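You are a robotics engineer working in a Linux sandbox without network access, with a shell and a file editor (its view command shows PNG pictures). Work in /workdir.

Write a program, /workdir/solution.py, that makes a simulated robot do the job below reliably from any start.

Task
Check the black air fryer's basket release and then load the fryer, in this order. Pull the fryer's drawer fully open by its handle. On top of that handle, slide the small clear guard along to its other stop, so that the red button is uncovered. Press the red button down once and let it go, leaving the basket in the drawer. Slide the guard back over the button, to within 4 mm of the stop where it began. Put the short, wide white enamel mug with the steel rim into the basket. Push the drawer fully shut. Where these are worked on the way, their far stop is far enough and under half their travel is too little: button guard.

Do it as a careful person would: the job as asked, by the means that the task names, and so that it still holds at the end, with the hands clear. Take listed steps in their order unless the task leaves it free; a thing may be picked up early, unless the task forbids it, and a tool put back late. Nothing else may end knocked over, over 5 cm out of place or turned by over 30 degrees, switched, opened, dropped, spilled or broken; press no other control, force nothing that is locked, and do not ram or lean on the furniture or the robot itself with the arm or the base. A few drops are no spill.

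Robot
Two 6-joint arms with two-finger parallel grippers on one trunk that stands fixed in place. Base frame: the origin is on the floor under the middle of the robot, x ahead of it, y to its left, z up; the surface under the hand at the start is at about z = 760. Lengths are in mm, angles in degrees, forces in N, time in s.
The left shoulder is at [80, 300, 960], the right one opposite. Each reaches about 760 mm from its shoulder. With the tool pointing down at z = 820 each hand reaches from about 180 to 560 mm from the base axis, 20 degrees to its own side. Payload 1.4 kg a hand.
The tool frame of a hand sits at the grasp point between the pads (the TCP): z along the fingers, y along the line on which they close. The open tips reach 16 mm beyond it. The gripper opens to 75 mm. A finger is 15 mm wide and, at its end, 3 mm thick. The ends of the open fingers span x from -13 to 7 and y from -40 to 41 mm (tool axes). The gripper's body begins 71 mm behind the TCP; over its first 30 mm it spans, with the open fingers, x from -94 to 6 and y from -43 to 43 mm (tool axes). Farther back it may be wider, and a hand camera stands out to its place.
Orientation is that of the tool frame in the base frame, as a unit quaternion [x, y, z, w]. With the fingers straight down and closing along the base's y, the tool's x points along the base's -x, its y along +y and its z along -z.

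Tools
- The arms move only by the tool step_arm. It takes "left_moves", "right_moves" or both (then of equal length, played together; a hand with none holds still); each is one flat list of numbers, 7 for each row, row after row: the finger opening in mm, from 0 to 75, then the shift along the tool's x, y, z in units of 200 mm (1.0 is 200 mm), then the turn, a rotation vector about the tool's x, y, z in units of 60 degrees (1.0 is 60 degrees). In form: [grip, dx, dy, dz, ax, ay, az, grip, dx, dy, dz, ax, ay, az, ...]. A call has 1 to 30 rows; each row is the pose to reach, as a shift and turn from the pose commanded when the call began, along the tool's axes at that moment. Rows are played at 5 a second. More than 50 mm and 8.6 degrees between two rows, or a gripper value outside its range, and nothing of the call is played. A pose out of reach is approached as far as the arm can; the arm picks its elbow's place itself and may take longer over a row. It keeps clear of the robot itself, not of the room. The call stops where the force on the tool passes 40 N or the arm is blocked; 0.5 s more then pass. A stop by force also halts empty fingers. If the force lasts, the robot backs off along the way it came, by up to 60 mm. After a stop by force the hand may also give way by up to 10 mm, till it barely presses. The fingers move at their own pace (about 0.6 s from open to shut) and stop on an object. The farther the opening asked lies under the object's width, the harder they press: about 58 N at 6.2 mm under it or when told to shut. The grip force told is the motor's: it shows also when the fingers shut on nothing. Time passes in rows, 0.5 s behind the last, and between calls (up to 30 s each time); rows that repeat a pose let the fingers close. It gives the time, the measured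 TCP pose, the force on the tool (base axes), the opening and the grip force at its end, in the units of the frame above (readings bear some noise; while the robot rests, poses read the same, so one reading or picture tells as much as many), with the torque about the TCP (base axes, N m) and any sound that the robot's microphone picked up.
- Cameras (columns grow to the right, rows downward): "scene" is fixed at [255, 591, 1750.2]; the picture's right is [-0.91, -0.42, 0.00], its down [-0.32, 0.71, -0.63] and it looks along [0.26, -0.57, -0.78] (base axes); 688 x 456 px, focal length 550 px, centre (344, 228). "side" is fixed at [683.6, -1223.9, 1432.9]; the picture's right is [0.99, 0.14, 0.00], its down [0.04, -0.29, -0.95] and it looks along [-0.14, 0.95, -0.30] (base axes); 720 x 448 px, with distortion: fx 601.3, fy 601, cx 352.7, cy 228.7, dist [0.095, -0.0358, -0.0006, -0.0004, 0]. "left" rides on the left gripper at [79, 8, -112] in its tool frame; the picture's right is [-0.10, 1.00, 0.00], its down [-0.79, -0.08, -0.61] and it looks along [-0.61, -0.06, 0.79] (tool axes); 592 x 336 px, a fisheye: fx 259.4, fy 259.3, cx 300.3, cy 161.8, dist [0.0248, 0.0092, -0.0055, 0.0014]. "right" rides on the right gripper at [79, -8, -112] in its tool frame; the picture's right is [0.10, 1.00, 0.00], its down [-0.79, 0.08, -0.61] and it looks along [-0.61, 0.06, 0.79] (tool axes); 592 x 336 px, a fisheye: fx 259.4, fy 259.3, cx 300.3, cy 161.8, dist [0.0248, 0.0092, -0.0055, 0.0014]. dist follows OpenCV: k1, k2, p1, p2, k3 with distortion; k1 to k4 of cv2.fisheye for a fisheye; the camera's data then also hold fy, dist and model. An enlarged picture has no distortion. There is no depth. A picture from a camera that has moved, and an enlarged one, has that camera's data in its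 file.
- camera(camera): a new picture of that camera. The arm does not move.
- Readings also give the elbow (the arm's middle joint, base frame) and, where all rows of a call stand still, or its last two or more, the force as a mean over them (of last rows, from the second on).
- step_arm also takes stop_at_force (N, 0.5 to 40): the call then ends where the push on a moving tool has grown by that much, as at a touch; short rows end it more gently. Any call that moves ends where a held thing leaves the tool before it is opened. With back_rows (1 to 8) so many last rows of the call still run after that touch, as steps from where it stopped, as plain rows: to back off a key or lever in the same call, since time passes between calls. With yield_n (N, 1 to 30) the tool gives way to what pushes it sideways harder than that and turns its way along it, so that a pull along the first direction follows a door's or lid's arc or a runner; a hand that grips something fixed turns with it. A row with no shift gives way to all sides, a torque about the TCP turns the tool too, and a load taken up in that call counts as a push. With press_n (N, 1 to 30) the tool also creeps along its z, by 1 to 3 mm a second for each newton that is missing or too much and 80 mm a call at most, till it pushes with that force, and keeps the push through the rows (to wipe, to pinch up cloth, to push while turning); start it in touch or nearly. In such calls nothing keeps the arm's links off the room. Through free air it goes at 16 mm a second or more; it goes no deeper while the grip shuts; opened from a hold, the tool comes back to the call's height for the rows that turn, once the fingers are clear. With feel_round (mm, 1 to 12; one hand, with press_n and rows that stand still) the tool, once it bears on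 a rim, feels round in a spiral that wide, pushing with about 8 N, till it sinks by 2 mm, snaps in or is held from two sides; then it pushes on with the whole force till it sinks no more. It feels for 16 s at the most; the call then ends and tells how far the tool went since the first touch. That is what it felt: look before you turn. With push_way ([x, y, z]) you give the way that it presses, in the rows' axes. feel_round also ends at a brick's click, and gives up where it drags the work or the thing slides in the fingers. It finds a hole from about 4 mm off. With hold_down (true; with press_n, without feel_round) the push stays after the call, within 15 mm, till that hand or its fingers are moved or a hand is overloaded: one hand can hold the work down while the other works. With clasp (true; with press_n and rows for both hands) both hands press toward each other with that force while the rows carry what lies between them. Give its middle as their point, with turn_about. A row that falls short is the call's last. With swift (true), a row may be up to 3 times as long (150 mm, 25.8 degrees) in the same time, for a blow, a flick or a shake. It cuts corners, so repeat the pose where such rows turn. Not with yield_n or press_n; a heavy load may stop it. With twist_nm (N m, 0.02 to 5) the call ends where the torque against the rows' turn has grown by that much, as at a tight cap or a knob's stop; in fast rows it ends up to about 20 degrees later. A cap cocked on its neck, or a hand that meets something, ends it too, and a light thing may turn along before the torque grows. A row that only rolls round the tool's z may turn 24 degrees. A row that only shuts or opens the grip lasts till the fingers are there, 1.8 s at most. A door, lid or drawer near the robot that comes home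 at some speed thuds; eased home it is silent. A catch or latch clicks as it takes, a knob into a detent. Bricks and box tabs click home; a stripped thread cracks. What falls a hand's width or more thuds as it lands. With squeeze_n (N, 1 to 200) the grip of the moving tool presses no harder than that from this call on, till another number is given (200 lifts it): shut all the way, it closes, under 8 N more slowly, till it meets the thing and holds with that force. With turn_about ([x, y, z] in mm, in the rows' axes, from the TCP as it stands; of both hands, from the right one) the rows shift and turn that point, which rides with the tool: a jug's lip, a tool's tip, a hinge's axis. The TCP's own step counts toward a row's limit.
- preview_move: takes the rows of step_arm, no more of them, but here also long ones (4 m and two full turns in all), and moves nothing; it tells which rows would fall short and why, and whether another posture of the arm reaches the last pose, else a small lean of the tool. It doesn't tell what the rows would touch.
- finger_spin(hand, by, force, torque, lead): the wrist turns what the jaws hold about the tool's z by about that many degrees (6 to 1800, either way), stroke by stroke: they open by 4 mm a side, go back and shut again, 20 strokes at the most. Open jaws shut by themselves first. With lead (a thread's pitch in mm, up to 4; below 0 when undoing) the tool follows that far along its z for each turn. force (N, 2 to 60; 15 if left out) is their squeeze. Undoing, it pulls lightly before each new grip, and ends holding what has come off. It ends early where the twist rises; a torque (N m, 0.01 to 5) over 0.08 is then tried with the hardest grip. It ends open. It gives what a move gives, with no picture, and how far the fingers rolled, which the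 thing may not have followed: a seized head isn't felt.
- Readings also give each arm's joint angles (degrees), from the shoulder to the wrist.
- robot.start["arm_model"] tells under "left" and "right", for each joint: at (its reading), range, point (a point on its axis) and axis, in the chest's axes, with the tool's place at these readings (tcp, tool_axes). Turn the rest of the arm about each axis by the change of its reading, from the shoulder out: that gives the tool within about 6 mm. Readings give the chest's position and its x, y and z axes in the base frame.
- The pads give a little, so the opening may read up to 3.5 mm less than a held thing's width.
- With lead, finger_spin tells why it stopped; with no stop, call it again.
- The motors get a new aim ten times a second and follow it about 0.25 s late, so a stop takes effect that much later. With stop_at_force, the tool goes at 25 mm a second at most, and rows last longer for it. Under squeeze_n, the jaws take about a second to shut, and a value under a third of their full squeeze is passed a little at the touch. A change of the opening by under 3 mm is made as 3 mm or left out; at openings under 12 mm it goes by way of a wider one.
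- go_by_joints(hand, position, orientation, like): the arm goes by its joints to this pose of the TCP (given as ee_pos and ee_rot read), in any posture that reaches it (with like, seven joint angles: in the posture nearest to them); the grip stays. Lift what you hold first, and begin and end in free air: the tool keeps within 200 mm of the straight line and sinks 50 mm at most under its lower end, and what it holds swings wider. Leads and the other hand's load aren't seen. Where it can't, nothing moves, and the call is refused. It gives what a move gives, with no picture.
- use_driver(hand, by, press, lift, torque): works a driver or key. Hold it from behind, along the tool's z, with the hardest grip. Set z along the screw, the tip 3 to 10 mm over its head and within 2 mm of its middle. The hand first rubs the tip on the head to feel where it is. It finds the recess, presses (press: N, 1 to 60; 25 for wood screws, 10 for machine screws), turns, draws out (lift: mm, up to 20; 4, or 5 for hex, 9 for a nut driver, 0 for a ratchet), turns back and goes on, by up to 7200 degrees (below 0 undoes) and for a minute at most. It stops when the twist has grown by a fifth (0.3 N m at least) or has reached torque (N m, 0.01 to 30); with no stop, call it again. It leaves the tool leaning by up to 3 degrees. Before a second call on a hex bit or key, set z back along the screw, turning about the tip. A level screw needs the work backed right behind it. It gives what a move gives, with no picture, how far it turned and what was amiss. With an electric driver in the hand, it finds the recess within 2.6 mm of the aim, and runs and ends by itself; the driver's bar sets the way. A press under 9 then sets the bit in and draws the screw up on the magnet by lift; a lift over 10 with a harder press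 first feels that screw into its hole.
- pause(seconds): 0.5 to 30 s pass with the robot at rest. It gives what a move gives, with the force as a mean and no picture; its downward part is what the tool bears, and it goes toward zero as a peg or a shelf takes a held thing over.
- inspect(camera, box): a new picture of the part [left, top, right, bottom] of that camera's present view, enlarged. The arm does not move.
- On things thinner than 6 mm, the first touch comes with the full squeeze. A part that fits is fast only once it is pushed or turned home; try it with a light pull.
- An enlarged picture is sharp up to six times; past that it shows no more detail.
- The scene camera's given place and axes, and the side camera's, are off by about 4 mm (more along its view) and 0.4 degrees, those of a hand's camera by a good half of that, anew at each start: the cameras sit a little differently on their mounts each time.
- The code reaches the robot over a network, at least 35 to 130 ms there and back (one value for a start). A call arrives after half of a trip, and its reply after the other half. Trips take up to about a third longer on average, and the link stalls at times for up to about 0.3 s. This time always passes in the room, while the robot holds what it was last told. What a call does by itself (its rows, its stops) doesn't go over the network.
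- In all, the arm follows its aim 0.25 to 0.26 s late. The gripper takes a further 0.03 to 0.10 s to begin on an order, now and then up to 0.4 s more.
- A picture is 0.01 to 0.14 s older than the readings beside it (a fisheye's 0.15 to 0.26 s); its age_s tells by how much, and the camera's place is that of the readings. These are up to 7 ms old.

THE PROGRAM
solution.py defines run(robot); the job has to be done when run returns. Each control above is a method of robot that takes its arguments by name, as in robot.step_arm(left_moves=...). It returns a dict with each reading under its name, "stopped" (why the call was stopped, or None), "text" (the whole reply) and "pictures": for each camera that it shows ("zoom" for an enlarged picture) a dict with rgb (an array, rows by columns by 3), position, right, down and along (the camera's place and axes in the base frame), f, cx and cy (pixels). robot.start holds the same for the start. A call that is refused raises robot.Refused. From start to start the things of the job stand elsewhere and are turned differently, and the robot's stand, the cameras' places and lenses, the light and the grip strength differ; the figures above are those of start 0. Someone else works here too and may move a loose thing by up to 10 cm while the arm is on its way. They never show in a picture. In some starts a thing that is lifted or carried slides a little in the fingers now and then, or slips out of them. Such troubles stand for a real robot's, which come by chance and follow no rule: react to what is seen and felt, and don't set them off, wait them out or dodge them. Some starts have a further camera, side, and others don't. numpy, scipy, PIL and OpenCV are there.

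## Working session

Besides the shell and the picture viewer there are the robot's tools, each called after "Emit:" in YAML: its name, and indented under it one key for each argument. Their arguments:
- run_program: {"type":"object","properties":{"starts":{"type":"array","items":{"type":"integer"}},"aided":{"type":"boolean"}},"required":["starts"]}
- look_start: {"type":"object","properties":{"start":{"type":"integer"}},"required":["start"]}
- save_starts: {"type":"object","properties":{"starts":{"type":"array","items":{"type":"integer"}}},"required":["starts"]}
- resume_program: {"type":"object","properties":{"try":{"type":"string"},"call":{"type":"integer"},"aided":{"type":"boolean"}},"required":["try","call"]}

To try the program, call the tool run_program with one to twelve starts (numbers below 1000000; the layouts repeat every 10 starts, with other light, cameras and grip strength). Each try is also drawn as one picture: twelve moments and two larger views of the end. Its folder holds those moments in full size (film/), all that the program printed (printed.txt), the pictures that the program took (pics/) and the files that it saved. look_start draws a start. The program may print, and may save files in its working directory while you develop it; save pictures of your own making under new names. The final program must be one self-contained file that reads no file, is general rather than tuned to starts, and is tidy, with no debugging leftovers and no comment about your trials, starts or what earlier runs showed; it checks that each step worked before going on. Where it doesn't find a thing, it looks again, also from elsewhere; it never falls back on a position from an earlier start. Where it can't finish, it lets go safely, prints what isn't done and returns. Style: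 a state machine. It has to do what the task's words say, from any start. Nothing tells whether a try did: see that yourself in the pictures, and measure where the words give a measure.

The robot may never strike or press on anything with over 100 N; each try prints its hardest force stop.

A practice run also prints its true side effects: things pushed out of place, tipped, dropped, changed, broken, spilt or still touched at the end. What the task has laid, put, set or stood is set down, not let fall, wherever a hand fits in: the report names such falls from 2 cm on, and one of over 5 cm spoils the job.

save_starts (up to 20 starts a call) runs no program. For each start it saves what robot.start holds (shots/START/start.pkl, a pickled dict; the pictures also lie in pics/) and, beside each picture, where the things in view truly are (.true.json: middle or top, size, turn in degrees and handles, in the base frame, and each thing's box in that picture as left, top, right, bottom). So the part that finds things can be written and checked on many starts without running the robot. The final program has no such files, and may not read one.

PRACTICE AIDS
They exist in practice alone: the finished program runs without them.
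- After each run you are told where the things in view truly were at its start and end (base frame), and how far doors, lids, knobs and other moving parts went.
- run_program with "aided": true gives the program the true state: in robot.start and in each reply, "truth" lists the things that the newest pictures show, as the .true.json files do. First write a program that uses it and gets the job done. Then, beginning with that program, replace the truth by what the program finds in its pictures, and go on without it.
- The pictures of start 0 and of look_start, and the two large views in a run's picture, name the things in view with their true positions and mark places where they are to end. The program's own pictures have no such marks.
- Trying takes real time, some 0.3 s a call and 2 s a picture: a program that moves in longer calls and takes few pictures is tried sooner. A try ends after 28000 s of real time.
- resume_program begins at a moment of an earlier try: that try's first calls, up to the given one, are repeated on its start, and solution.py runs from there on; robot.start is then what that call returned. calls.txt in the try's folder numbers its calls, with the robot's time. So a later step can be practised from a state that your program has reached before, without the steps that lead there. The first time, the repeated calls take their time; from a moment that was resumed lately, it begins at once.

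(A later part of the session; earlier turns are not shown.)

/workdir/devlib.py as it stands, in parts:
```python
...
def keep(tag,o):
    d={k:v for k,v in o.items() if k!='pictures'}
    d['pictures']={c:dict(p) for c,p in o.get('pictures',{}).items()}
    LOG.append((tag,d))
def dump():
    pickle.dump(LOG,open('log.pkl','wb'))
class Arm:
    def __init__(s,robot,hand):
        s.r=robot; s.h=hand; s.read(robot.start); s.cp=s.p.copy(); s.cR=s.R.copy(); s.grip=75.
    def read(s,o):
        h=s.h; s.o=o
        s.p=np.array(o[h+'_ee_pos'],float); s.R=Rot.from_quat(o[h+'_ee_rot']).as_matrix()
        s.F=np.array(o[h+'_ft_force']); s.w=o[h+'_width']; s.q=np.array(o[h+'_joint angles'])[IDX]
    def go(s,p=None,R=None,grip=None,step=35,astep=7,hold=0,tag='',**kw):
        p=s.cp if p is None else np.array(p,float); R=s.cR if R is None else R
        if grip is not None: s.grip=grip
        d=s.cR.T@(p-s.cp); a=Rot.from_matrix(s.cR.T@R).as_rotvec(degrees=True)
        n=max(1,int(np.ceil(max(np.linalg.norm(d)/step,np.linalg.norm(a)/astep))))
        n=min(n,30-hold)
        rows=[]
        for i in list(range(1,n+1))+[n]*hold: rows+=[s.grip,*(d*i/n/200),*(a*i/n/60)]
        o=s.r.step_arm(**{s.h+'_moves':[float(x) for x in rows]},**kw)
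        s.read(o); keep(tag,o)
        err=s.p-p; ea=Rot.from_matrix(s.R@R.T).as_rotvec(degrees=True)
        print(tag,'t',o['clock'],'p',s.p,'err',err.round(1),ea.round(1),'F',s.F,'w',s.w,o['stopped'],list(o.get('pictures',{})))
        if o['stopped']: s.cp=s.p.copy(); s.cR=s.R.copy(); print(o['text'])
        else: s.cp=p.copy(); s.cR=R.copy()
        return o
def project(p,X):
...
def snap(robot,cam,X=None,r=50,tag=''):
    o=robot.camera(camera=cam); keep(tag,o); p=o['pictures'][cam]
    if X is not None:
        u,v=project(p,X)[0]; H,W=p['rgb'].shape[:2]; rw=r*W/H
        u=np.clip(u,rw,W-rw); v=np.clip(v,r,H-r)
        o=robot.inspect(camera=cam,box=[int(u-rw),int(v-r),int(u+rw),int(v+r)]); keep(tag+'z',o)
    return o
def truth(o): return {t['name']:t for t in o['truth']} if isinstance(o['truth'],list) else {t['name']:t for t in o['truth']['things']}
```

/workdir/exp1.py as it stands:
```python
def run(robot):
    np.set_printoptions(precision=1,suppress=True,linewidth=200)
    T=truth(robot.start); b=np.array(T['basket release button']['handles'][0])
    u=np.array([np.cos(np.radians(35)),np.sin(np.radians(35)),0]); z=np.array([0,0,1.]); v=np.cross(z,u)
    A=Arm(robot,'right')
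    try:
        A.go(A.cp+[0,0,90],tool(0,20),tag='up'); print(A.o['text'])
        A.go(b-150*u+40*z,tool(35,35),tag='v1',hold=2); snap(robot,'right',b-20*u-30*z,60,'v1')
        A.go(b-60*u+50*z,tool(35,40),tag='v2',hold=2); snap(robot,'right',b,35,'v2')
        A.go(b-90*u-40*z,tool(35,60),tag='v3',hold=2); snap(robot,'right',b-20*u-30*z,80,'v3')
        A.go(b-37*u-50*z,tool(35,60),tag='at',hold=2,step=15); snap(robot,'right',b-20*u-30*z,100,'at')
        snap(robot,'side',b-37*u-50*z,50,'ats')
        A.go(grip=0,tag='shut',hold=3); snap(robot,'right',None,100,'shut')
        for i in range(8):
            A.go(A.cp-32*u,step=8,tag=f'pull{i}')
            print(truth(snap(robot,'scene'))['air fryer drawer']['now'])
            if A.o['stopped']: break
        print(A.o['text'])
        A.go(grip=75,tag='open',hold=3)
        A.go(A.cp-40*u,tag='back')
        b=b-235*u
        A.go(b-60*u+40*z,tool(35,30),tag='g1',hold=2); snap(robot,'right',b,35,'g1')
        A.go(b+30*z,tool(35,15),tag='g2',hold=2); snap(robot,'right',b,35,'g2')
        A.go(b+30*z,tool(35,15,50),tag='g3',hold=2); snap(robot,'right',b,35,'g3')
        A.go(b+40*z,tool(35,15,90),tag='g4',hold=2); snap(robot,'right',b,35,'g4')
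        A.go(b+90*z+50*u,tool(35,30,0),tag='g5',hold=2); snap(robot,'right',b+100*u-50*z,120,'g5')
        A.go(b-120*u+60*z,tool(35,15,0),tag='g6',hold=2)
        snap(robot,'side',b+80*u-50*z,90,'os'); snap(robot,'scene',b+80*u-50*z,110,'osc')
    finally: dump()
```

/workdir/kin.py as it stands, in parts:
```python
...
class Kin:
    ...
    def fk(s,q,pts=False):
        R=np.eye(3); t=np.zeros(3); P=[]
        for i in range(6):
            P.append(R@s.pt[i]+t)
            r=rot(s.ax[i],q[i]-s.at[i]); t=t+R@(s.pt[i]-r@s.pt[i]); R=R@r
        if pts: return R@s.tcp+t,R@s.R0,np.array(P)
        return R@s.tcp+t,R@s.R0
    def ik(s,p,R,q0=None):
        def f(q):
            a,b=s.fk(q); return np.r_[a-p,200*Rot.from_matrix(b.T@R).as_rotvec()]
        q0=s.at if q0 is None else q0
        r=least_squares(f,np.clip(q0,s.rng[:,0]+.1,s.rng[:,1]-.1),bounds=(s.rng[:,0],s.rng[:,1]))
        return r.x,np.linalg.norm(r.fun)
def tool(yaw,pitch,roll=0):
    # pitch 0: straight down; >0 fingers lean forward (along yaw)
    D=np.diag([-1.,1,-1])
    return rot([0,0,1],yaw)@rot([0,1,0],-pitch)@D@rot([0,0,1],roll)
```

```bash
cd /workdir; grep -E "^(up|v[0-9]|at|shut)" runs/003_start3/printed.txt; ls runs/003_start3 runs/003_start3/pics | head -30 | tr '\n' ' '; cat > mont.py <<'EOF'
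import sys,pickle,cv2,numpy as np
def montage(ims,out,cols=2,scale=1.0):
    H=max(i.shape[0] for i in ims);W=max(i.shape[1] for i in ims)
    ims=[cv2.copyMakeBorder(i,0,H-i.shape[0],0,W-i.shape[1],0) for i in ims]
    while len(ims)%cols: ims.append(np.zeros_like(ims[0]))
    m=np.vstack([np.hstack(ims[j:j+cols]) for j in range(0,len(ims),cols)])
    if scale!=1: m=cv2.resize(m,None,fx=scale,fy=scale,interpolation=cv2.INTER_AREA if scale<1 else cv2.INTER_CUBIC)
    cv2.imwrite(out,m)
def pics(run):
    return [(t,c,p,o) for t,o in pickle.load(open(f'{run}/log.pkl','rb')) for c,p in o['pictures'].items()]
if __name__=='__main__':
    P=pics(sys.argv[1]); ims=[]
    for tag in sys.argv[3:]:
        for t,c,p,o in P:
            if t==tag:
                im=np.ascontiguousarray(p['rgb'][:,:,::-1]); cv2.putText(im,t,(5,20),0,.7,(0,200,255),2); ims.append(im)
    montage(ims,'v/a.png',int(sys.argv[2]))
EOF
python3 mont.py runs/003_start3 2 v1 v1z v2 v2z v3 v3z at atsz
```

```text
up t 1.2 p [ 399.3 -298.   974.9] err [ 1.4 -0.2  0.2] [0.2 0.3 0. ] F [ 3.7 -0.7  1.7] w 74.9 None []
v1 t 4.1 p [453.4  30.7 999.6] err [-2.7 -2.3  4.6] [ 0.5 -0.1 -0.3] F [-3.5 -3.1 -1.3] w 74.9 None []
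v2 t 5.4 p [ 507.9   73.6 1003.5] err [-22.  -11.   -1.5] [-0.5  0.9 -0.1] F [-3.9 -3.1 -1.4] w 74.9 None []
v3 t 7.2 p [484.   52.1 903.8] err [-21.3 -15.3 -11.2] [-1.1  2.3 -0.1] F [ 4.   2.  -0.4] w 74.9 None []
at t 9.0 p [526.7  84.8 906. ] err [-22. -13.   1.] [-0.2  0.8 -0.2] F [-5.1 -3.1  0.2] w 74.9 None []
shut t 11.0 p [526.9  84.9 906.2] err [-21.8 -12.9   1.2] [-0.2  0.6 -0.1] F [-2.5 -1.6  1.9] w 0.0 None []
runs/003_start3: calls.txt film film.png log.pkl pics printed.txt solution.py  runs/003_start3/pics: 000_left.json 000_left.png 000_right.json 000_right.png 000_scene.json 000_scene.png 000_side.json 000_side.png 003_right.json 003_right.png 004_zoom.json 004_zoom.png 007_right.json 007_right.png 008_zoom.json 008_zoom.png 010_right.json 010_right.png 011_zoom.json 011_zoom.png 
```

View /workdir/v/a.png

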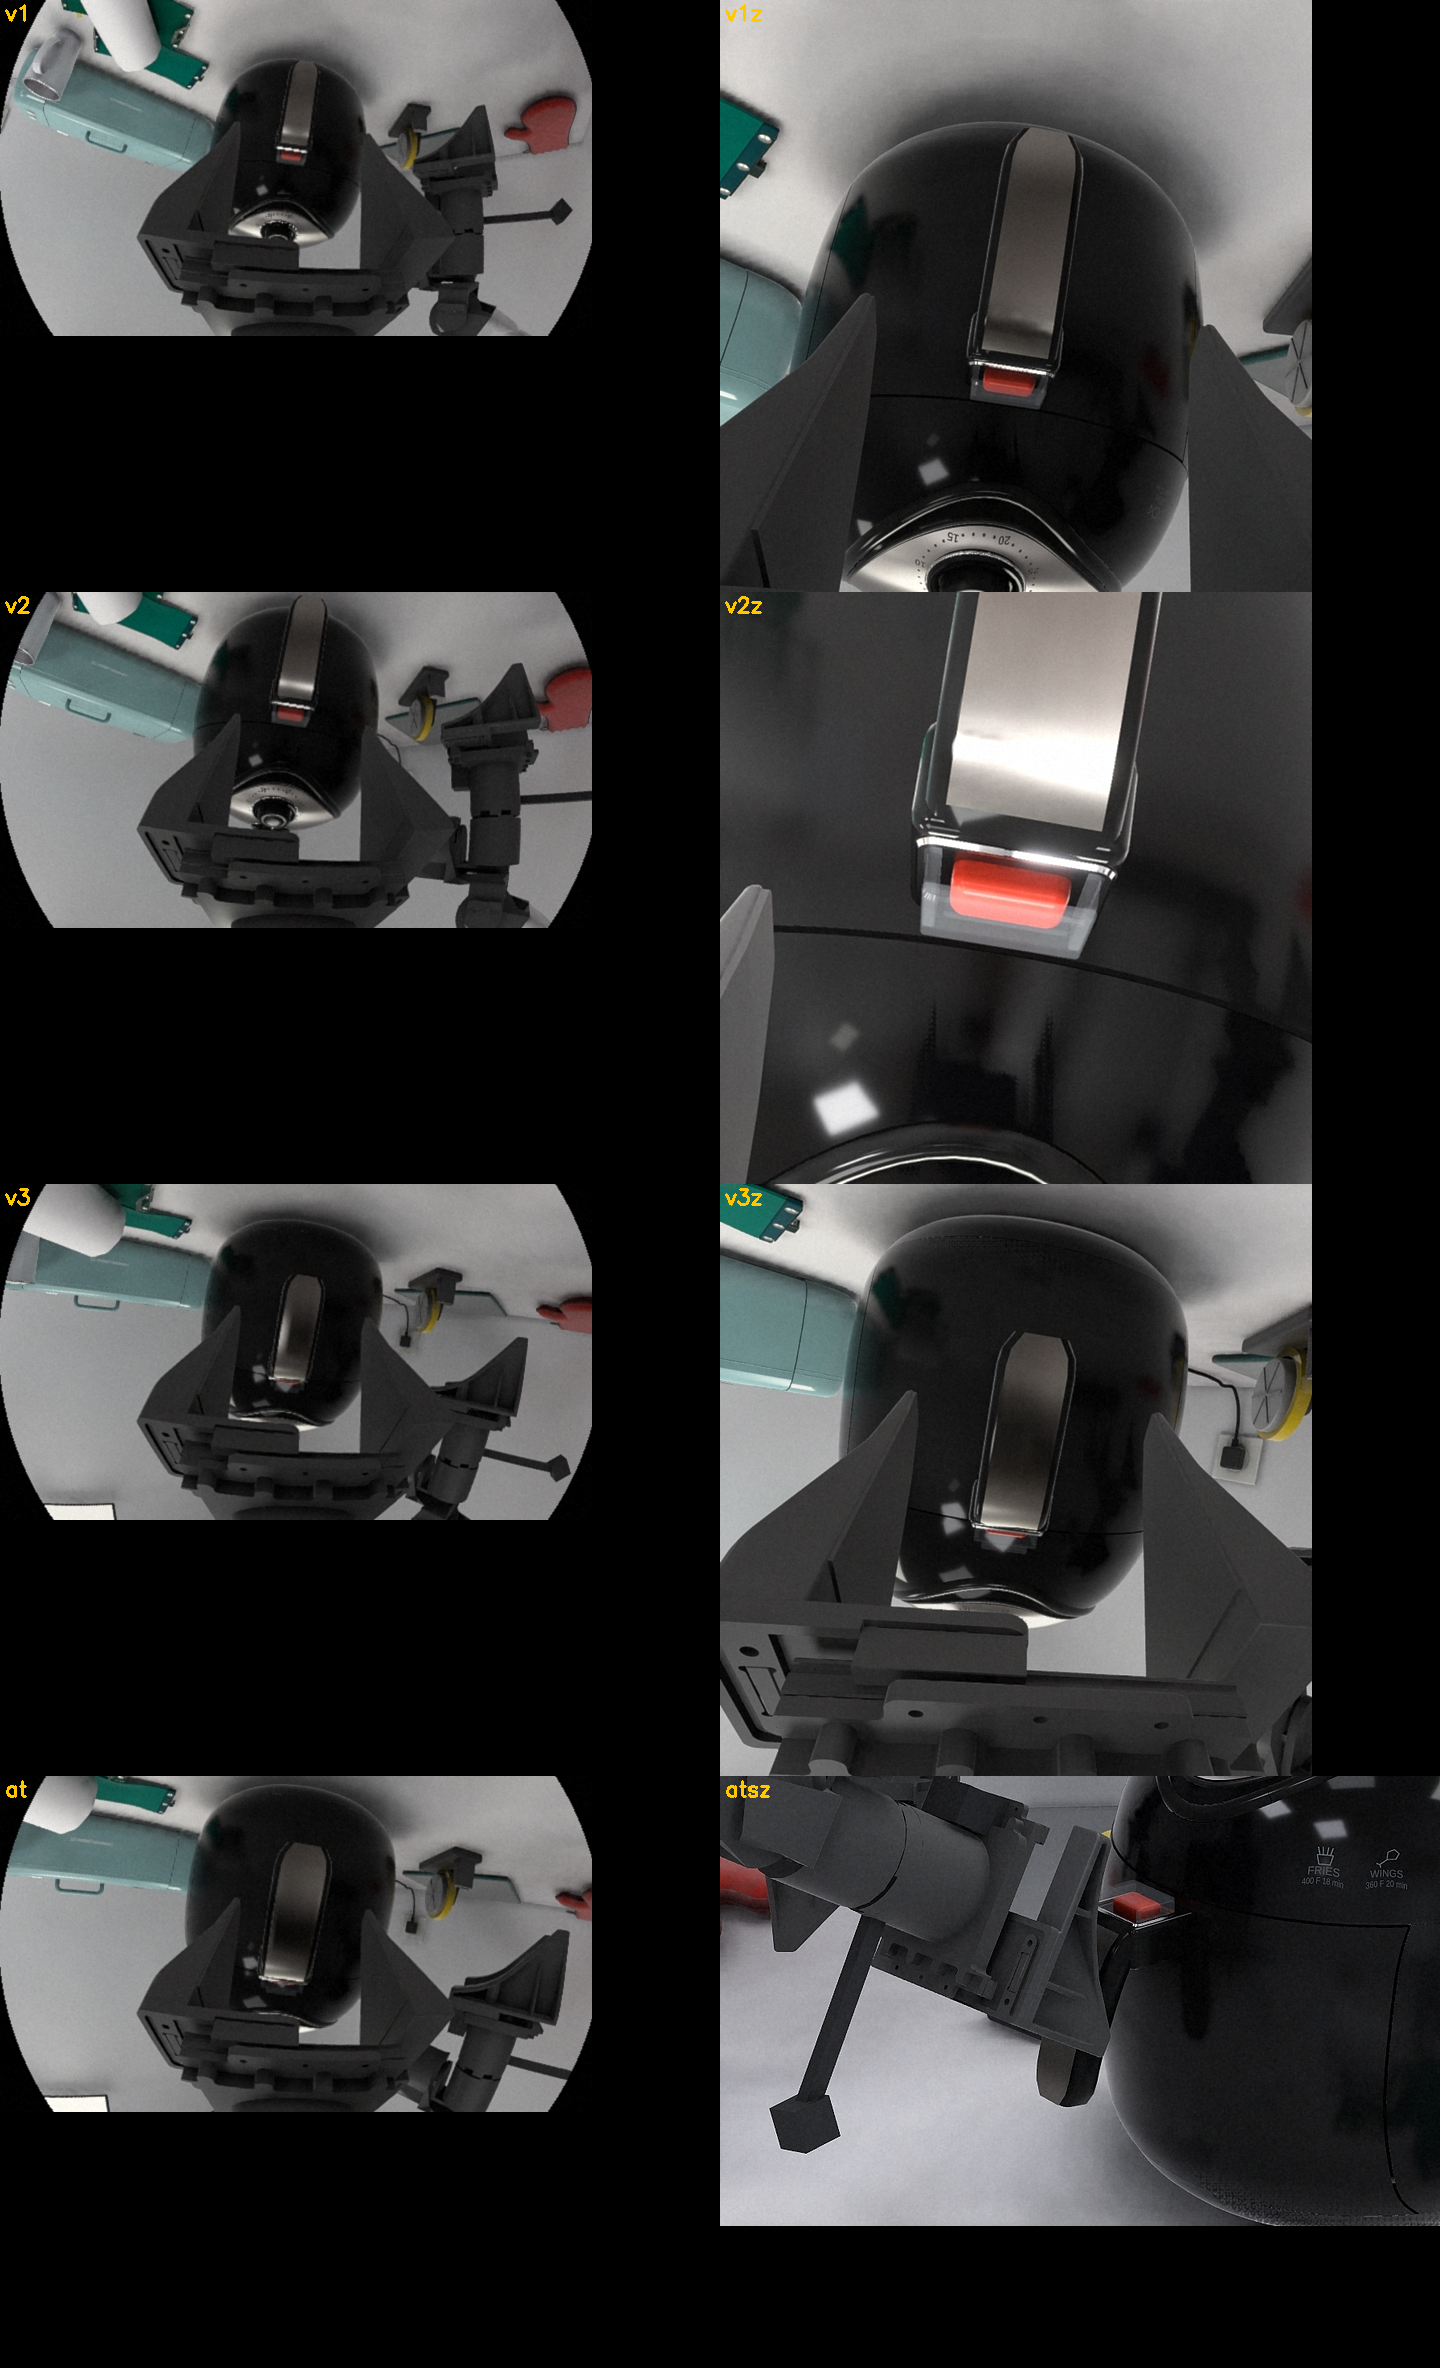

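```bash
cd /workdir; python3 - <<'EOF'
s=open('devlib.py').read()
s=s.replace("s.r=robot; s.h=hand;","s.r=robot; s.h=hand; s.K=Kin(robot.start,hand);")
s=s.replace("        if grip is not None: s.grip=grip\n","        if grip is not None: s.grip=grip\n        q,e=s.K.ik(p,R,s.q)\n        if e>1: print(tag,'UNREACHABLE',e); p,R=s.K.fk(q)\n")
open('devlib.py','w').write(s)
s=open('exp1.py').read()
s=s.replace("; print(A.o['text'])","").replace("        print(A.o['text'])\n","").replace("tool(35,40),tag='v2'","tool(35,50),tag='v2'")
s=s.replace("print(truth(snap(robot,'scene'))['air fryer drawer']['now'])","print(truth(A.o).get('air fryer drawer',{}).get('now'),end=' ')")
open('exp1.py','w').write(s)
EOF
cat kin.py devlib.py exp1.py > solution.py
```

```text
(no output)
```

Emit:
run_program:
  starts: [3]
  aided: true

```text
start 3: the program ran to its end; ended at 39 s after 47 calls; force stops 0; side effects: none; picture: runs/004_start3/film.png
truly, at the start (base frame, mm): air fryer drawer middle [646.0, 165.0, 864.0], slid to 0.0 (shut 0.0, open 235.0); button guard middle [578.0, 118.0, 956.0], slid to 0.0 (shut 0.0, open 22.0); basket release button middle [579.0, 119.0, 950.0], slid to -0.0 (shut 0.0, open 5.0); enamel mug middle [331.0, -221.0, 799.0], turned 35.0 degrees; butcher paper sheet middle [540.0, -366.0, 760.0], its own corners [[522.0, -217.0, 760.0], [420.0, -456.0, 761.0], [559.0, -515.0, 761.0], [660.0, -276.0, 760.0]], 100% lying open; tape dispenser middle [584.0, 438.0, 801.0], turned 43.0 degrees; tape drum middle [597.0, 450.0, 825.0], turned to -0.0 degrees (shut 0.0, open 360.0); narrow heat tape roll middle [595.0, 453.0, 824.0], turned 43.0 degrees; tumbler lid middle [542.0, -62.0, 768.0], turned -70.0 degrees; seam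 tape middle [675.0, -185.0, 806.0], turned -55.0 degrees; air fryer timer dial middle [633.0, 156.0, 1045.0], turned to 0.0 degrees (shut 0.0, open 300.0); fryer basket middle [710.0, 210.0, 866.0], turned -145.0 degrees; steel tumbler middle [689.0, -131.0, 802.0], turned -63.0 degrees; air fryer middle [713.0, 212.0, 912.0], turned -145.0 degrees; tumbler transfer paper middle [695.0, -133.0, 806.0], its own corners [[634.0, -183.0, 838.0], [650.0, -201.0, 806.0], [781.0, -128.0, 812.0], [763.0, -106.0, 839.0]], 30% lying open; green silicone wrap hook bar middle [725.0, -266.0, 764.0], turned 95.0 degrees
truly, at the end (base frame, mm): air fryer drawer middle [454.0, 31.0, 864.0], slid to 235.0 (shut 0.0, open 235.0); button guard middle [386.0, -17.0, 956.0], slid to 0.0 (shut 0.0, open 22.0); basket release button middle [387.0, -16.0, 950.0], slid to -0.0 (shut 0.0, open 5.0); enamel mug middle [331.0, -221.0, 799.0], turned 35.0 degrees; air fryer basket top [517.0, 75.0, 807.0], turned -145.0 degrees; basket catch middle [427.0, 12.0, 941.0], slid to -0.0 (shut 0.0, open 12.0); tape dispenser middle [584.0, 438.0, 801.0], turned 43.0 degrees; tape drum middle [597.0, 450.0, 825.0], turned to -0.0 degrees (shut 0.0, open 360.0); narrow heat tape roll middle [595.0, 453.0, 824.0], turned 43.0 degrees; fryer basket middle [517.0, 75.0, 866.0], turned -145.0 degrees; air fryer timer dial middle [633.0, 156.0, 1045.0], turned to 0.0 degrees (shut 0.0, open 300.0); air fryer middle [713.0, 212.0, 912.0], turned -145.0 degrees; tumbler lid middle [542.0, -62.0, 768.0], turned -70.0 degrees; air fryer temperature dial middle [677.0, 185.0, 1066.0], turned to 0.0 degrees (shut 0.0, open 240.0); oven glove middle [292.0, 621.0, 774.0], turned -86.0 degrees; pressing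 pad middle [605.0, 658.0, 766.0], turned -88.0 degrees
truly, parts that move: air fryer drawer slides from 0 (shut) to 235 (open) mm: 0 at the start, 0 to 235 on the way, 235 at the end; button guard slides from 0 (shut) to 22 (open) mm: 0 at the start, 0 to 0 on the way, 0 at the end; basket release button slides from 0 (shut) to 5 (open) mm: -0 at the start, -0 to -0 on the way, -0 at the end; tape drum turns from 0 (shut) to 360 (open) degrees: -0 at the start, -0 to -0 on the way, -0 at the end; air fryer timer dial turns from 0 (shut) to 300 (open) degrees: 0 at the start, 0 to 0 on the way, 0 at the end; air fryer temperature dial turns from 0 (shut) to 240 (open) degrees: 0 at the start, 0 to 0 on the way, 0 at the end; green silicone wrap hasp turns from 0 (shut) to -80 (open) degrees: 128 at the start, 128 to 128 on the way, 128 at the end; basket catch slides from 0 (shut) to 12 (open) mm: -0 at the start, -0 to -0 on the way, -0 at the end
up t 1.2 p [ 399.3 -298.   974.9] err [ 1.4 -0.2  0.2] [0.2 0.3 0. ] F [ 3.7 -0.7  1.7] w 74.9 None []
v1 t 4.1 p [453.4  30.7 999.6] err [-2.7 -2.3  4.6] [ 0.5 -0.1 -0.3] F [-3.5 -3.1 -1.3] w 74.9 None []
v2 t 5.8 p [ 523.9   84.5 1008.8] err [-6.  -0.1  3.8] [-0.   0.4 -0. ] F [-4.3 -5.  -2.7] w 74.9 None []
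v3 t 7.5 p [504.8  68.4 906.5] err [-0.5  1.  -8.5] [-0.5  1.2  0. ] F [ 4.6  4.6 -0.7] w 74.9 None []
at t 9.3 p [547.1 100.2 910.1] err [-1.6  2.4  5.1] [ 0.7 -0.5 -0.1] F [-5.2 -3.5  0.1] w 74.9 None []
shut t 11.1 p [549.2  97.9 911. ] err [0.5 0.1 6. ] [ 1.8  0.5 -1.5] F [-3.1 -1.8  0.7] w 36.2 None []
pull0 t 12.5 p [530.6  85.5 911.2] err [8.1 6.1 6.2] [ 3.7 -0.6 -1.3] F [ 5.5  5.5 -0.2] w 35.8 None []
22.1 pull1 t 13.9 p [504.1  67.2 911. ] err [7.8 6.1 6. ] [ 3.7 -0.5 -1.3] F [ 6.7  6.2 -0.1] w 35.8 None []
54.4 pull2 t 15.2 p [477.7  49.4 910.5] err [7.6 6.7 5.5] [ 3.5 -0.4 -1.4] F [7.5 4.7 0.2] w 35.8 None []
86.1 pull3 t 16.6 p [451.6  30.8 910.1] err [7.8 6.4 5.1] [ 3.5 -0.2 -1.4] F [5.8 4.9 0.4] w 35.8 None []
118.1 pull4 t 18.0 p [424.7  12.4 909.7] err [7.1 6.4 4.7] [ 3.4 -0.1 -1.6] F [ 5.5  4.9 -0.7] w 35.8 None []
150.7 pull5 t 19.3 p [398.8  -5.8 909.5] err [7.4 6.5 4.5] [ 3.2  0.1 -1.5] F [6.7 7.3 0.5] w 35.8 None []
182.3 pull6 t 20.7 p [372.1 -24.1 909.2] err [6.9 6.6 4.2] [ 3.1  0.1 -1.7] F [4.  2.8 0.9] w 35.8 None []
214.6 pull7 t 22.1 p [354.5 -36.1 909.8] err [15.5 13.   4.8] [ 3.7 -0.4 -1.6] F [22.  16.8 -7.3] w 35.8 None []
235.0 open t 23.8 p [342.9 -45.2 905.7] err [3.9 3.9 0.7] [ 0.9 -0.1 -0.2] F [ 3.4  2.3 -1.6] w 74.9 None []
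back t 24.8 p [309.9 -68.4 906.1] err [3.7 3.6 1.1] [ 0.4 -0.5  0.2] F [ 3.5  3.1 -1. ] w 74.9 None []
g1 t 26.7 p [335.5 -51.1 994.9] err [-1.9 -0.9 -0.1] [ 0.  -0.2  0.2] F [-2.2 -1.7 -1.7] w 74.9 None []
g2 t 28.4 p [384.4 -16.3 987.9] err [-2.1 -0.5  2.9] [ 0.2 -0.8 -0.1] F [-6.1 -4.5 -3.1] w 74.9 None []
g3 t 31.1 p [385.9 -15.6 979.7] err [-0.6  0.2 -5.3] [-0.7  0.5  0.6] F [ 0.2  0.4 -1.7] w 74.9 None []
g4 t 33.3 p [387.  -14.8 991.2] err [ 0.5  1.  -3.8] [-0.5  0.3  0.5] F [2.7 2.1 1.2] w 74.9 None []
g5 t 37.0 p [ 428.1   11.  1048.4] err [ 0.6 -1.9  3.4] [ 0.3 -0.4 -0.6] F [-4.3 -4.2 -3.5] w 74.9 None []
g6 t 39.0 p [ 290.2  -83.5 1011.2] err [ 2.   1.1 -3.8] [-0.4 -0.2  0.3] F [3.5 1.6 2.2] w 74.9 None []
```

```bash
cd /workdir; python3 mont.py runs/004_start3 3 g1z g2z g3z g4z g5z oscz;  cp v/a.png v/b.png; python3 mont.py runs/004_start3 2 atsz osz g2 g5
```

```text
(no output)
```

View /workdir/v/b.png

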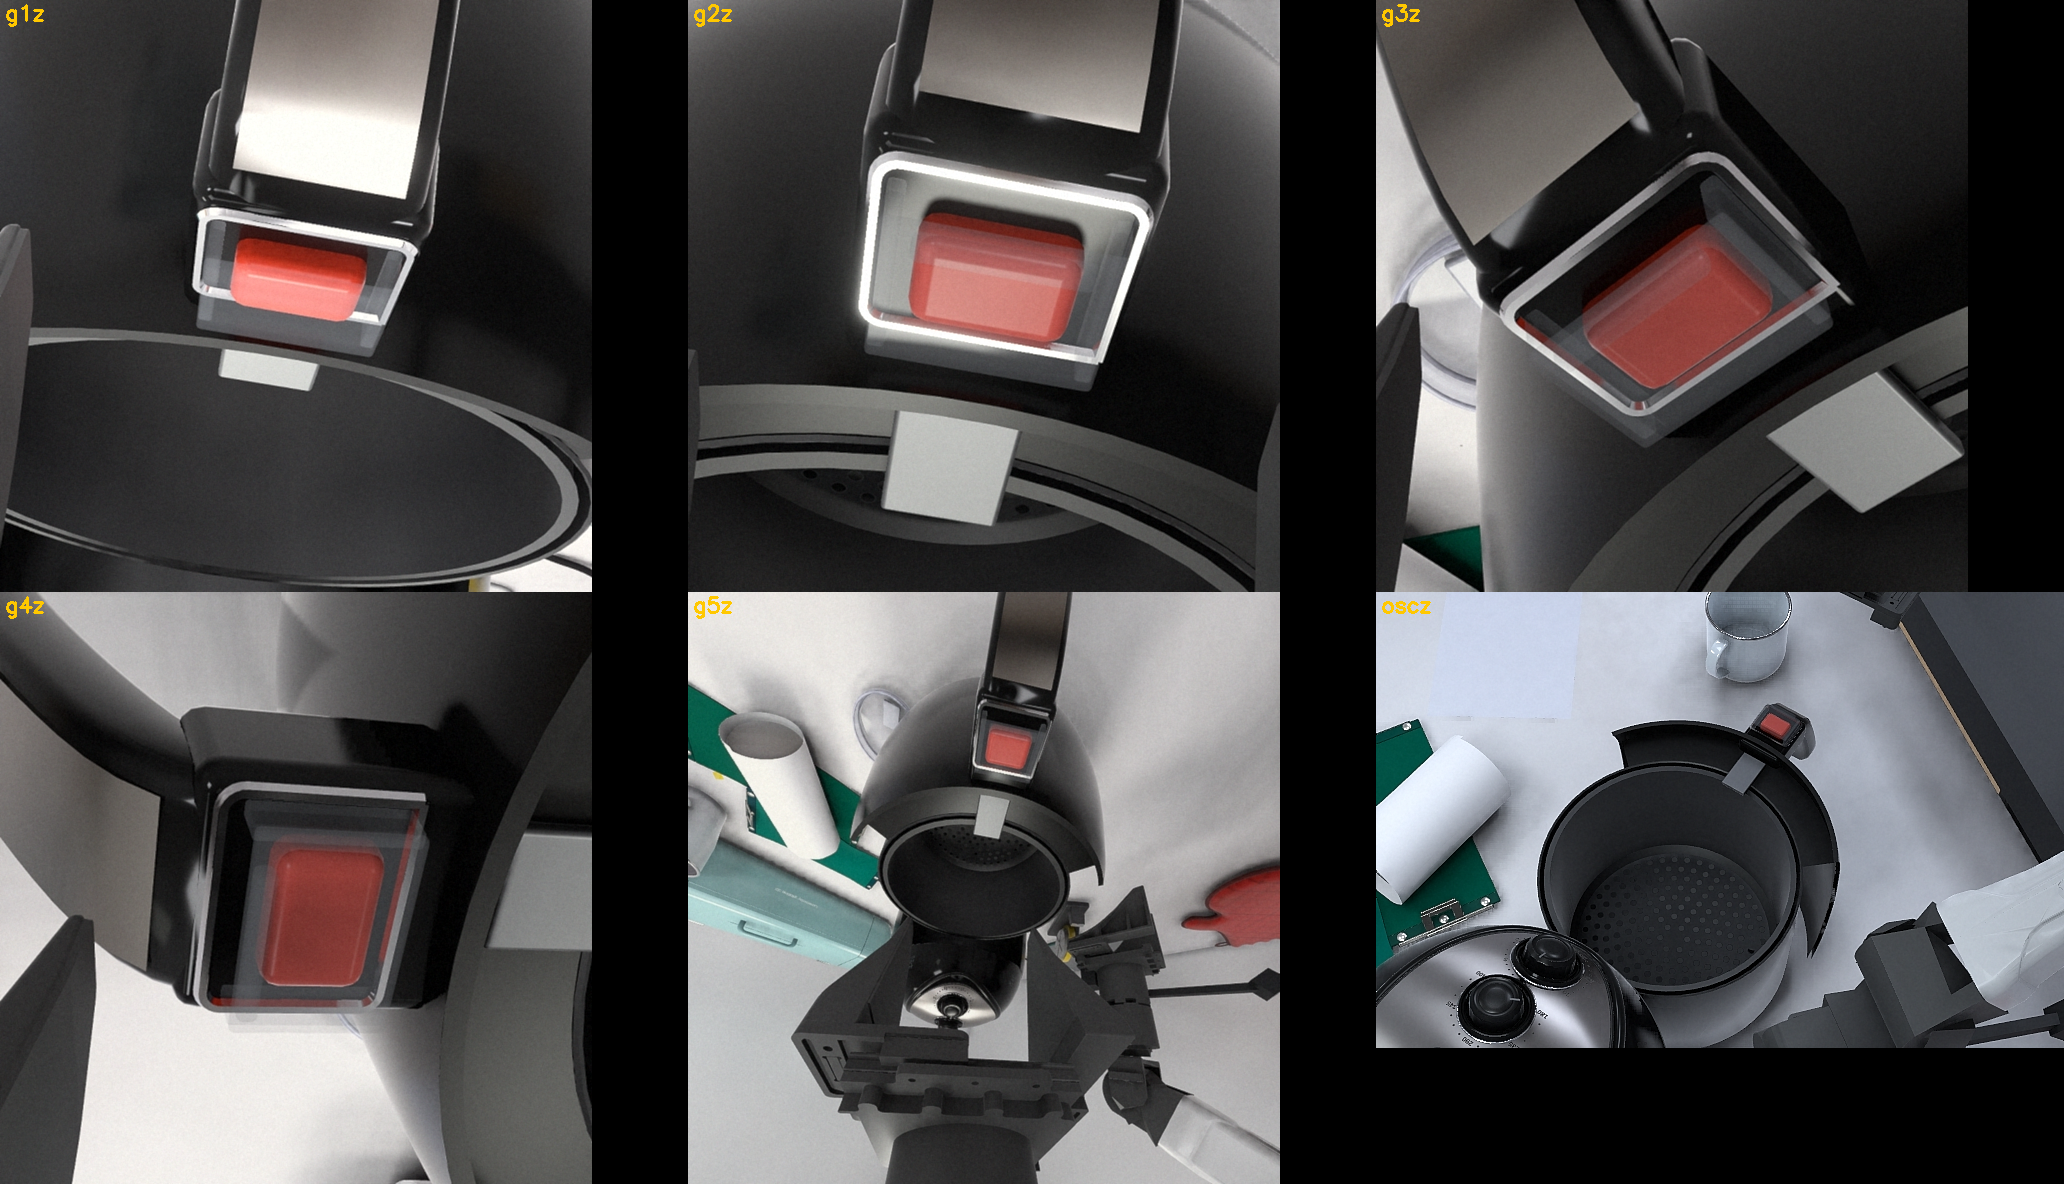

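View /workdir/v/a.png

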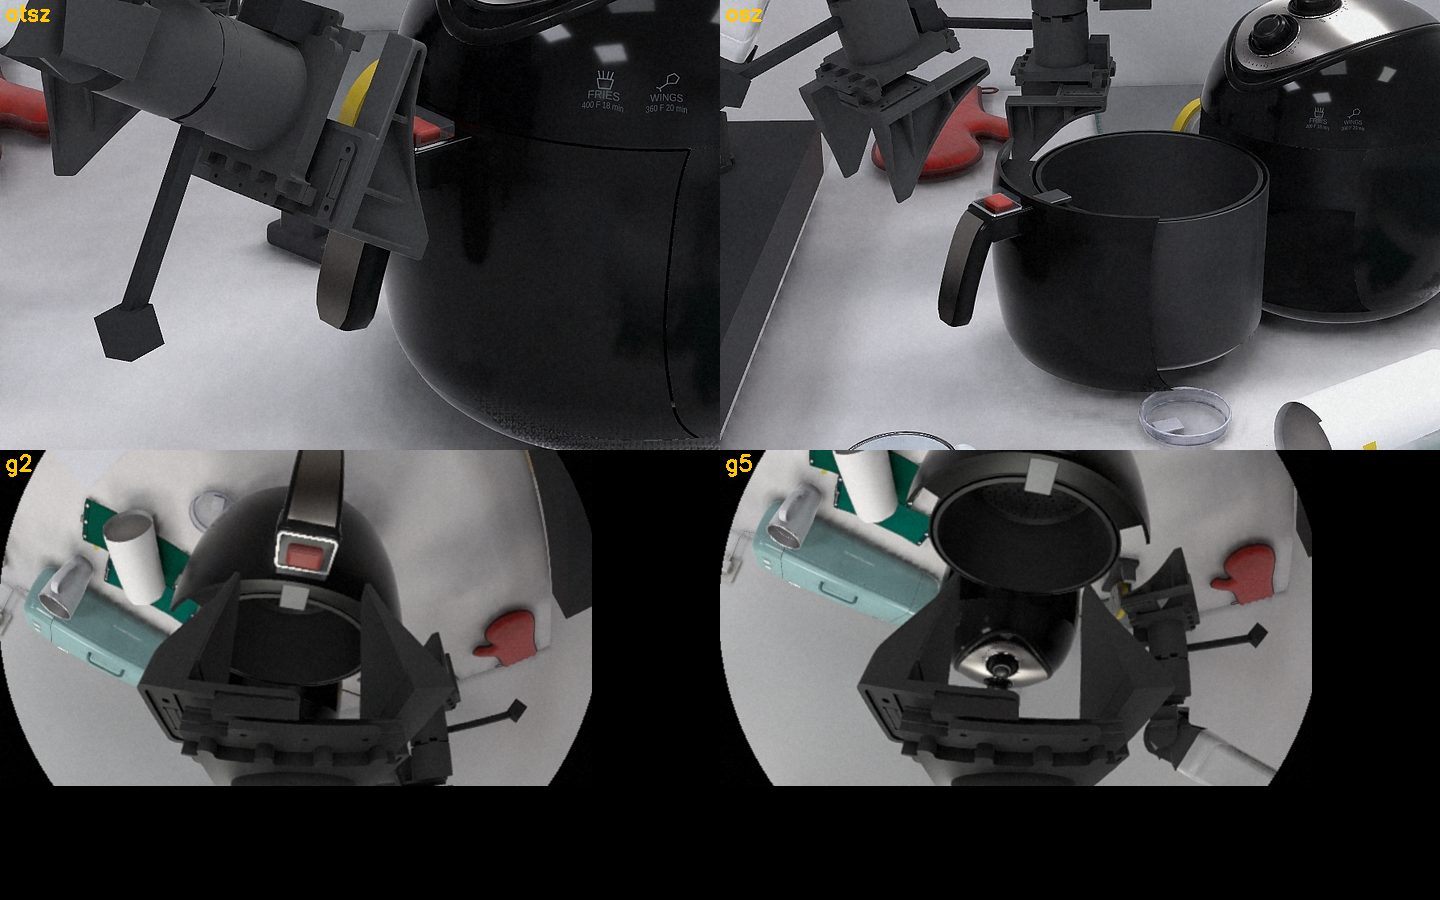

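```bash
cd /workdir; cat > rect.py <<'EOF'
from kin import *
import json,pickle,cv2
exec(open('devlib.py').read())
from mont import montage,pics
U=np.array([np.cos(np.radians(35)),np.sin(np.radians(35)),0]); Z=np.array([0,0,1.]); V=np.cross(Z,U)
def loadpic(f):
    p={k:(np.array(v) if isinstance(v,list) else v) for k,v in json.load(open(f[:-4]+'.json')).items()}
    p['rgb']=cv2.imread(f)[:,:,::-1].copy(); return p
def rectify(p,o,a,b,ra,rb,s,grid=10,gain=1):
    A,B=np.meshgrid(np.arange(ra[0],ra[1],1/s),np.arange(rb[1],rb[0],-1/s))
    X=o+A[...,None]*a+B[...,None]*b
    uv=project(p,X.reshape(-1,3)).reshape(*A.shape,2).astype(np.float32)
    im=cv2.remap(np.ascontiguousarray(p['rgb'][:,:,::-1]),uv[...,0],uv[...,1],cv2.INTER_CUBIC)
    im=(255*(im/255.)**(1/gain)).astype(np.uint8)
    for x in range(int(np.ceil(ra[0]/grid))*grid,int(ra[1]),grid):
        px=int((x-ra[0])*s); im[:,px]=im[:,px]*.6+np.array([0,100,0]); cv2.putText(im,str(x),(px+1,10),0,.35,(0,255,255),1)
    for y in range(int(np.ceil(rb[0]/grid))*grid,int(rb[1]),grid):
        py=min(int((rb[1]-y)*s),im.shape[0]-1); im[py]=im[py]*.6+np.array([0,100,0]); cv2.putText(im,str(y),(1,py-1),0,.35,(0,255,255),1)
    return im
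EOF
python3 -c "
from rect import *
p=loadpic('runs/002_start3/pics/001_zoom.png'); b=np.array([579,119,955.])
i1=rectify(p,b,U,V,(-40,30),(-35,35),8,gain=1.5)
p=loadpic('runs/002_start10/pics/001_zoom.png'); b=np.array([629,69,955.])
i2=rectify(p,b-18*V,U,Z,(-90,50),(-120,20),4,gain=2)
P=pics('runs/004_start3'); p=[x[2] for x in P if x[0]=='oscz'][0]
b=np.array([579,119,955.])-235*U
i3=rectify(p,b-18*Z,U,V,(-20,280),(-150,150),1.87,grid=20,gain=2)
montage([i1,i2,i3],'v/a.png',3)
for t,c,p,o in P:
    if t=='oscz': 
        for x in o['truth']:
            if 'basket' in x['name'] or x['name']=='air fryer': print(x)
"
```

```text
{'name': 'basket release button', 'centre': [387.0, -16.0, 950.0], 'handles': [[387.0, -16.0, 955.0]], 'moves': 'slides', 'axis': [0.0, 0.0, -1.0], 'now': -0.0, 'shut_open': [0.0, 5.0]}
{'name': 'air fryer basket', 'top': [517.0, 75.0, 807.0], 'size': [170.0, 170.0], 'yaw': -145.0}
{'name': 'basket catch', 'centre': [427.0, 12.0, 941.0], 'moves': 'slides', 'axis': [-0.82, -0.57, 0.0], 'now': -0.0, 'shut_open': [0.0, 12.0]}
{'name': 'fryer basket', 'centre': [517.0, 75.0, 866.0], 'size': [201.0, 201.0, 143.0], 'yaw': -145.0, 'tilt': 0, 'foot_top_z': [794.0, 937.0]}
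{'name': 'air fryer', 'centre': [713.0, 212.0, 912.0], 'size': [283.0, 278.0, 304.0], 'yaw': -145.0, 'tilt': 0, 'foot_top_z': [760.0, 1064.0]}
```

View /workdir/v/a.png

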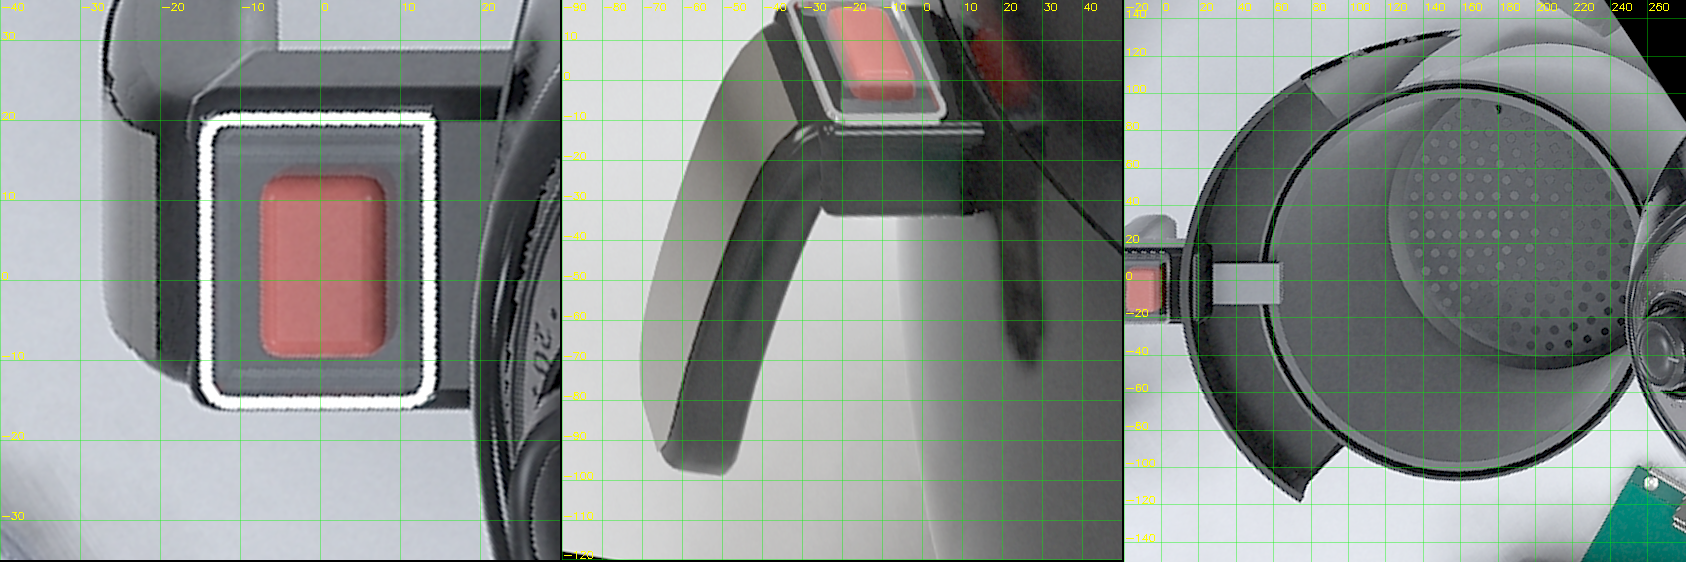

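```bash
cd /workdir; cat > fit1.py <<'EOF'
from rect import *
def redness(rgb):
    f=cv2.GaussianBlur(rgb.astype(np.float32),(0,0),1.0)
    return (f[...,0]-np.maximum(f[...,1],f[...,2]))/(f[...,0]+25)
def button_pts(a=7.5,b=11,r=2.5,lo=-8.5):
    P=[]
    for sa in (-1,1):
        for sb in (-1,1):
            for t in np.radians(np.arange(0,91,15)):
                for e in np.radians(np.arange(0,91,15)):
                    P.append([sa*(a-r+r*np.cos(t)*np.cos(e)),sb*(b-r+r*np.sin(t)*np.cos(e)),-r+r*np.sin(e)])
                P.append([sa*(a-r+r*np.cos(t)),sb*(b-r+r*np.sin(t)),lo])
    return np.array(P)
if __name__=='__main__':
    np.set_printoptions(precision=1,suppress=True,linewidth=200)
    F=np.c_[U,V,Z]
    N=np.array([np.cos(np.radians(np.arange(0,360,10))),np.sin(np.radians(np.arange(0,360,10)))])
    ims=[]
    for t,c,p,o in pics('runs/004_start3'):
        if t in('v1z','v2z','g1z','g2z','g3z','g4z','g5z'):
            b=np.array([579,119,955.])-(235*U if t[0]=='g' else 0)
            m=(redness(p['rgb'])>.17).astype(np.uint8); m=cv2.morphologyEx(m,cv2.MORPH_OPEN,np.ones((15,15),np.uint8))
            n,l,st,ce=cv2.connectedComponentsWithStats(m); k=1+np.argmin(np.linalg.norm(ce[1:]-project(p,b),axis=1))
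            C=np.argwhere(l==k)[:,::-1]+.5; h=(C@N).max(0)+.5
            M=button_pts()@F.T
            r=least_squares(lambda x:(project(p,M+x)@N).max(0)-h,b,loss='soft_l1')
            print(t,'f',p['f'],p['cx'],p['cy'],'err uvw',(r.x-b)@F,'rms %.1f'%np.std(r.fun),'dist %.0f'%np.linalg.norm(b-p['position']), 'cam axes',(r.x-b)@np.c_[p['right'],p['down'],p['along']])
EOF
python3 fit1.py
```

```text
v1z f 659.3 311.0 398.2 err uvw [-0.5 -3.3  2.3] rms 1.3 dist 298 cam axes [-3.4  1.8 -1.3]
v2z f 1162.9 314.9 632.0 err uvw [2.1 0.2 2.8] rms 3.9 dist 213 cam axes [-0.1  2.9  1.9]
g1z f 1205.2 314.8 415.8 err uvw [-5.7 -1.1  2.2] rms 2.4 dist 211 cam axes [-0.7 -0.1 -6.1]
g2z f 1176.3 287.3 532.2 err uvw [-0.7  1.   0.3] rms 2.5 dist 162 cam axes [ 1.  -0.1 -0.7]
g3z f 1193.5 325.0 492.1 err uvw [ 0.8 -0.4  3.6] rms 5.2 dist 156 cam axes [ 0.9  3.1 -1.7]
g4z f 1176.3 371.4 509.8 err uvw [ 5.3 -9.2 -6. ] rms 4.1 dist 167 cam axes [ 2.7  3.2 11.5]
g5z f 240.5 281.4 362.8 err uvw [ 3.3  9.6 -0.1] rms 0.7 dist 169 cam axes [9.4 1.8 3.6]
```

```bash
cd /workdir; cat >> devlib.py <<'EOF'
def settle(A,p,R=None,tol=1.0,n=4,tag='',**kw):
    for i in range(n):
        e=p-A.p
        if np.linalg.norm(e)<tol: break
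        A.go(A.cp+e,R,step=10,hold=1,tag=f'{tag}s{i}',**kw)
def redness(rgb):
    f=cv2.GaussianBlur(rgb.astype(np.float32),(0,0),1.0)
    return (f[...,0]-np.maximum(f[...,1],f[...,2]))/(f[...,0]+25)
def button_pts(a=7.5,b=11,r=2.5,lo=-8.5):
    P=[]
    for sa in (-1,1):
        for sb in (-1,1):
            for t in np.radians(np.arange(0,91,15)):
                for e in np.radians(np.arange(0,91,15)):
                    P.append([sa*(a-r+r*np.cos(t)*np.cos(e)),sb*(b-r+r*np.sin(t)*np.cos(e)),-r+r*np.sin(e)])
                P.append([sa*(a-r+r*np.cos(t)),sb*(b-r+r*np.sin(t)),lo])
    return np.array(P)
def fit_button(p,b,F):
    N=np.array([np.cos(np.radians(np.arange(0,360,10))),np.sin(np.radians(np.arange(0,360,10)))])
    m=(redness(p['rgb'])>.17).astype(np.uint8); m=cv2.morphologyEx(m,cv2.MORPH_OPEN,np.ones((15,15),np.uint8))
    n,l,st,ce=cv2.connectedComponentsWithStats(m); k=1+np.argmin(np.linalg.norm(ce[1:]-project(p,b),axis=1))
    C=np.argwhere(l==k)[:,::-1]+.5; h=(C@N).max(0)+.5
    M=button_pts()@F.T
    r=least_squares(lambda x:(project(p,M+x)@N).max(0)-h,b,loss='soft_l1')
    return r.x
EOF
cat > exp2.py <<'EOF'
def run(robot):
    np.set_printoptions(precision=1,suppress=True,linewidth=200)
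    T=truth(robot.start); b=np.array(T['basket release button']['handles'][0])
    u=np.array([np.cos(np.radians(35)),np.sin(np.radians(35)),0]); z=np.array([0,0,1.]); v=np.cross(z,u); F=np.c_[u,v,z]
    A=Arm(robot,'right')
    def st(tag):
        T=truth(robot.camera(camera='scene')); print('   ',tag,[T.get(k,{}).get('now') for k in('air fryer drawer','button guard','basket release button','basket catch')])
    try:
        snap(robot,'side',A.p+[20,0,60],50,'hand'); snap(robot,'right',A.p,80,'tips')
        A.go(A.cp+[0,0,90],tool(0,20),tag='up')
        A.go(b-100*u-55*z,tool(35,62),tag='v3')
        A.go(b-42*u-62*z,tag='at',hold=1,step=15)
        A.go(grip=0,tag='shut',hold=3)
        A.go(A.cp-252*u,step=15,tag='pull'); st('pulled')
        A.go(A.cp+12*u,step=15,tag='relax')
        A.go(grip=60,tag='open',hold=2)
        A.go(A.cp-50*u,tag='back')
        b=b-235*u
        R=tool(35,30); tip=R@[5,0,16]
        A.go(b-70*u+40*z,R,tag='g1')
        A.go(b-3*u+15*z-tip,grip=52,tag='g2',hold=2); o=snap(robot,'right',b,35,'g2')
        e=fit_button(o['pictures']['zoom'],b,F); print('seen',(e-b)@F)
        settle(A,e-3*u-5*z-tip,tag='g3'); o=snap(robot,'right',b,35,'g3'); snap(robot,'side',b,38,'g3s')
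        e=fit_button(o['pictures']['zoom'],b,F); print('seen',(e-b)@F)
        A.go(grip=0,hold=6,squeeze_n=15,tag='pinch'); snap(robot,'right',b,35,'pinch'); st('pinch')
        for i in range(8):
            A.go(A.cp-4.5*u,step=3,tag='sl'); st('')
        snap(robot,'right',b,35,'slid'); snap(robot,'side',b,38,'slids')
        for i in range(11):
            A.go(A.cp+4.5*u,step=3,tag='sb'); st('')
        snap(robot,'right',b,35,'sback')
    finally: dump()
EOF
sed -i "s/print(tag,'t',o\['clock'\],'p',s.p,'err',err.round(1),ea.round(1),'F',s.F,'w',s.w,o\['stopped'\],list(o.get('pictures',{})))/print(tag,s.p,'e',err.round(1),'F',s.F,'w',s.w,o['stopped'] or '')/; s/s.cR=s.R.copy(); print(o\['text'\])/s.cR=s.R.copy()/" devlib.py
cat kin.py devlib.py exp2.py > solution.py
```

```text
(no output)
```

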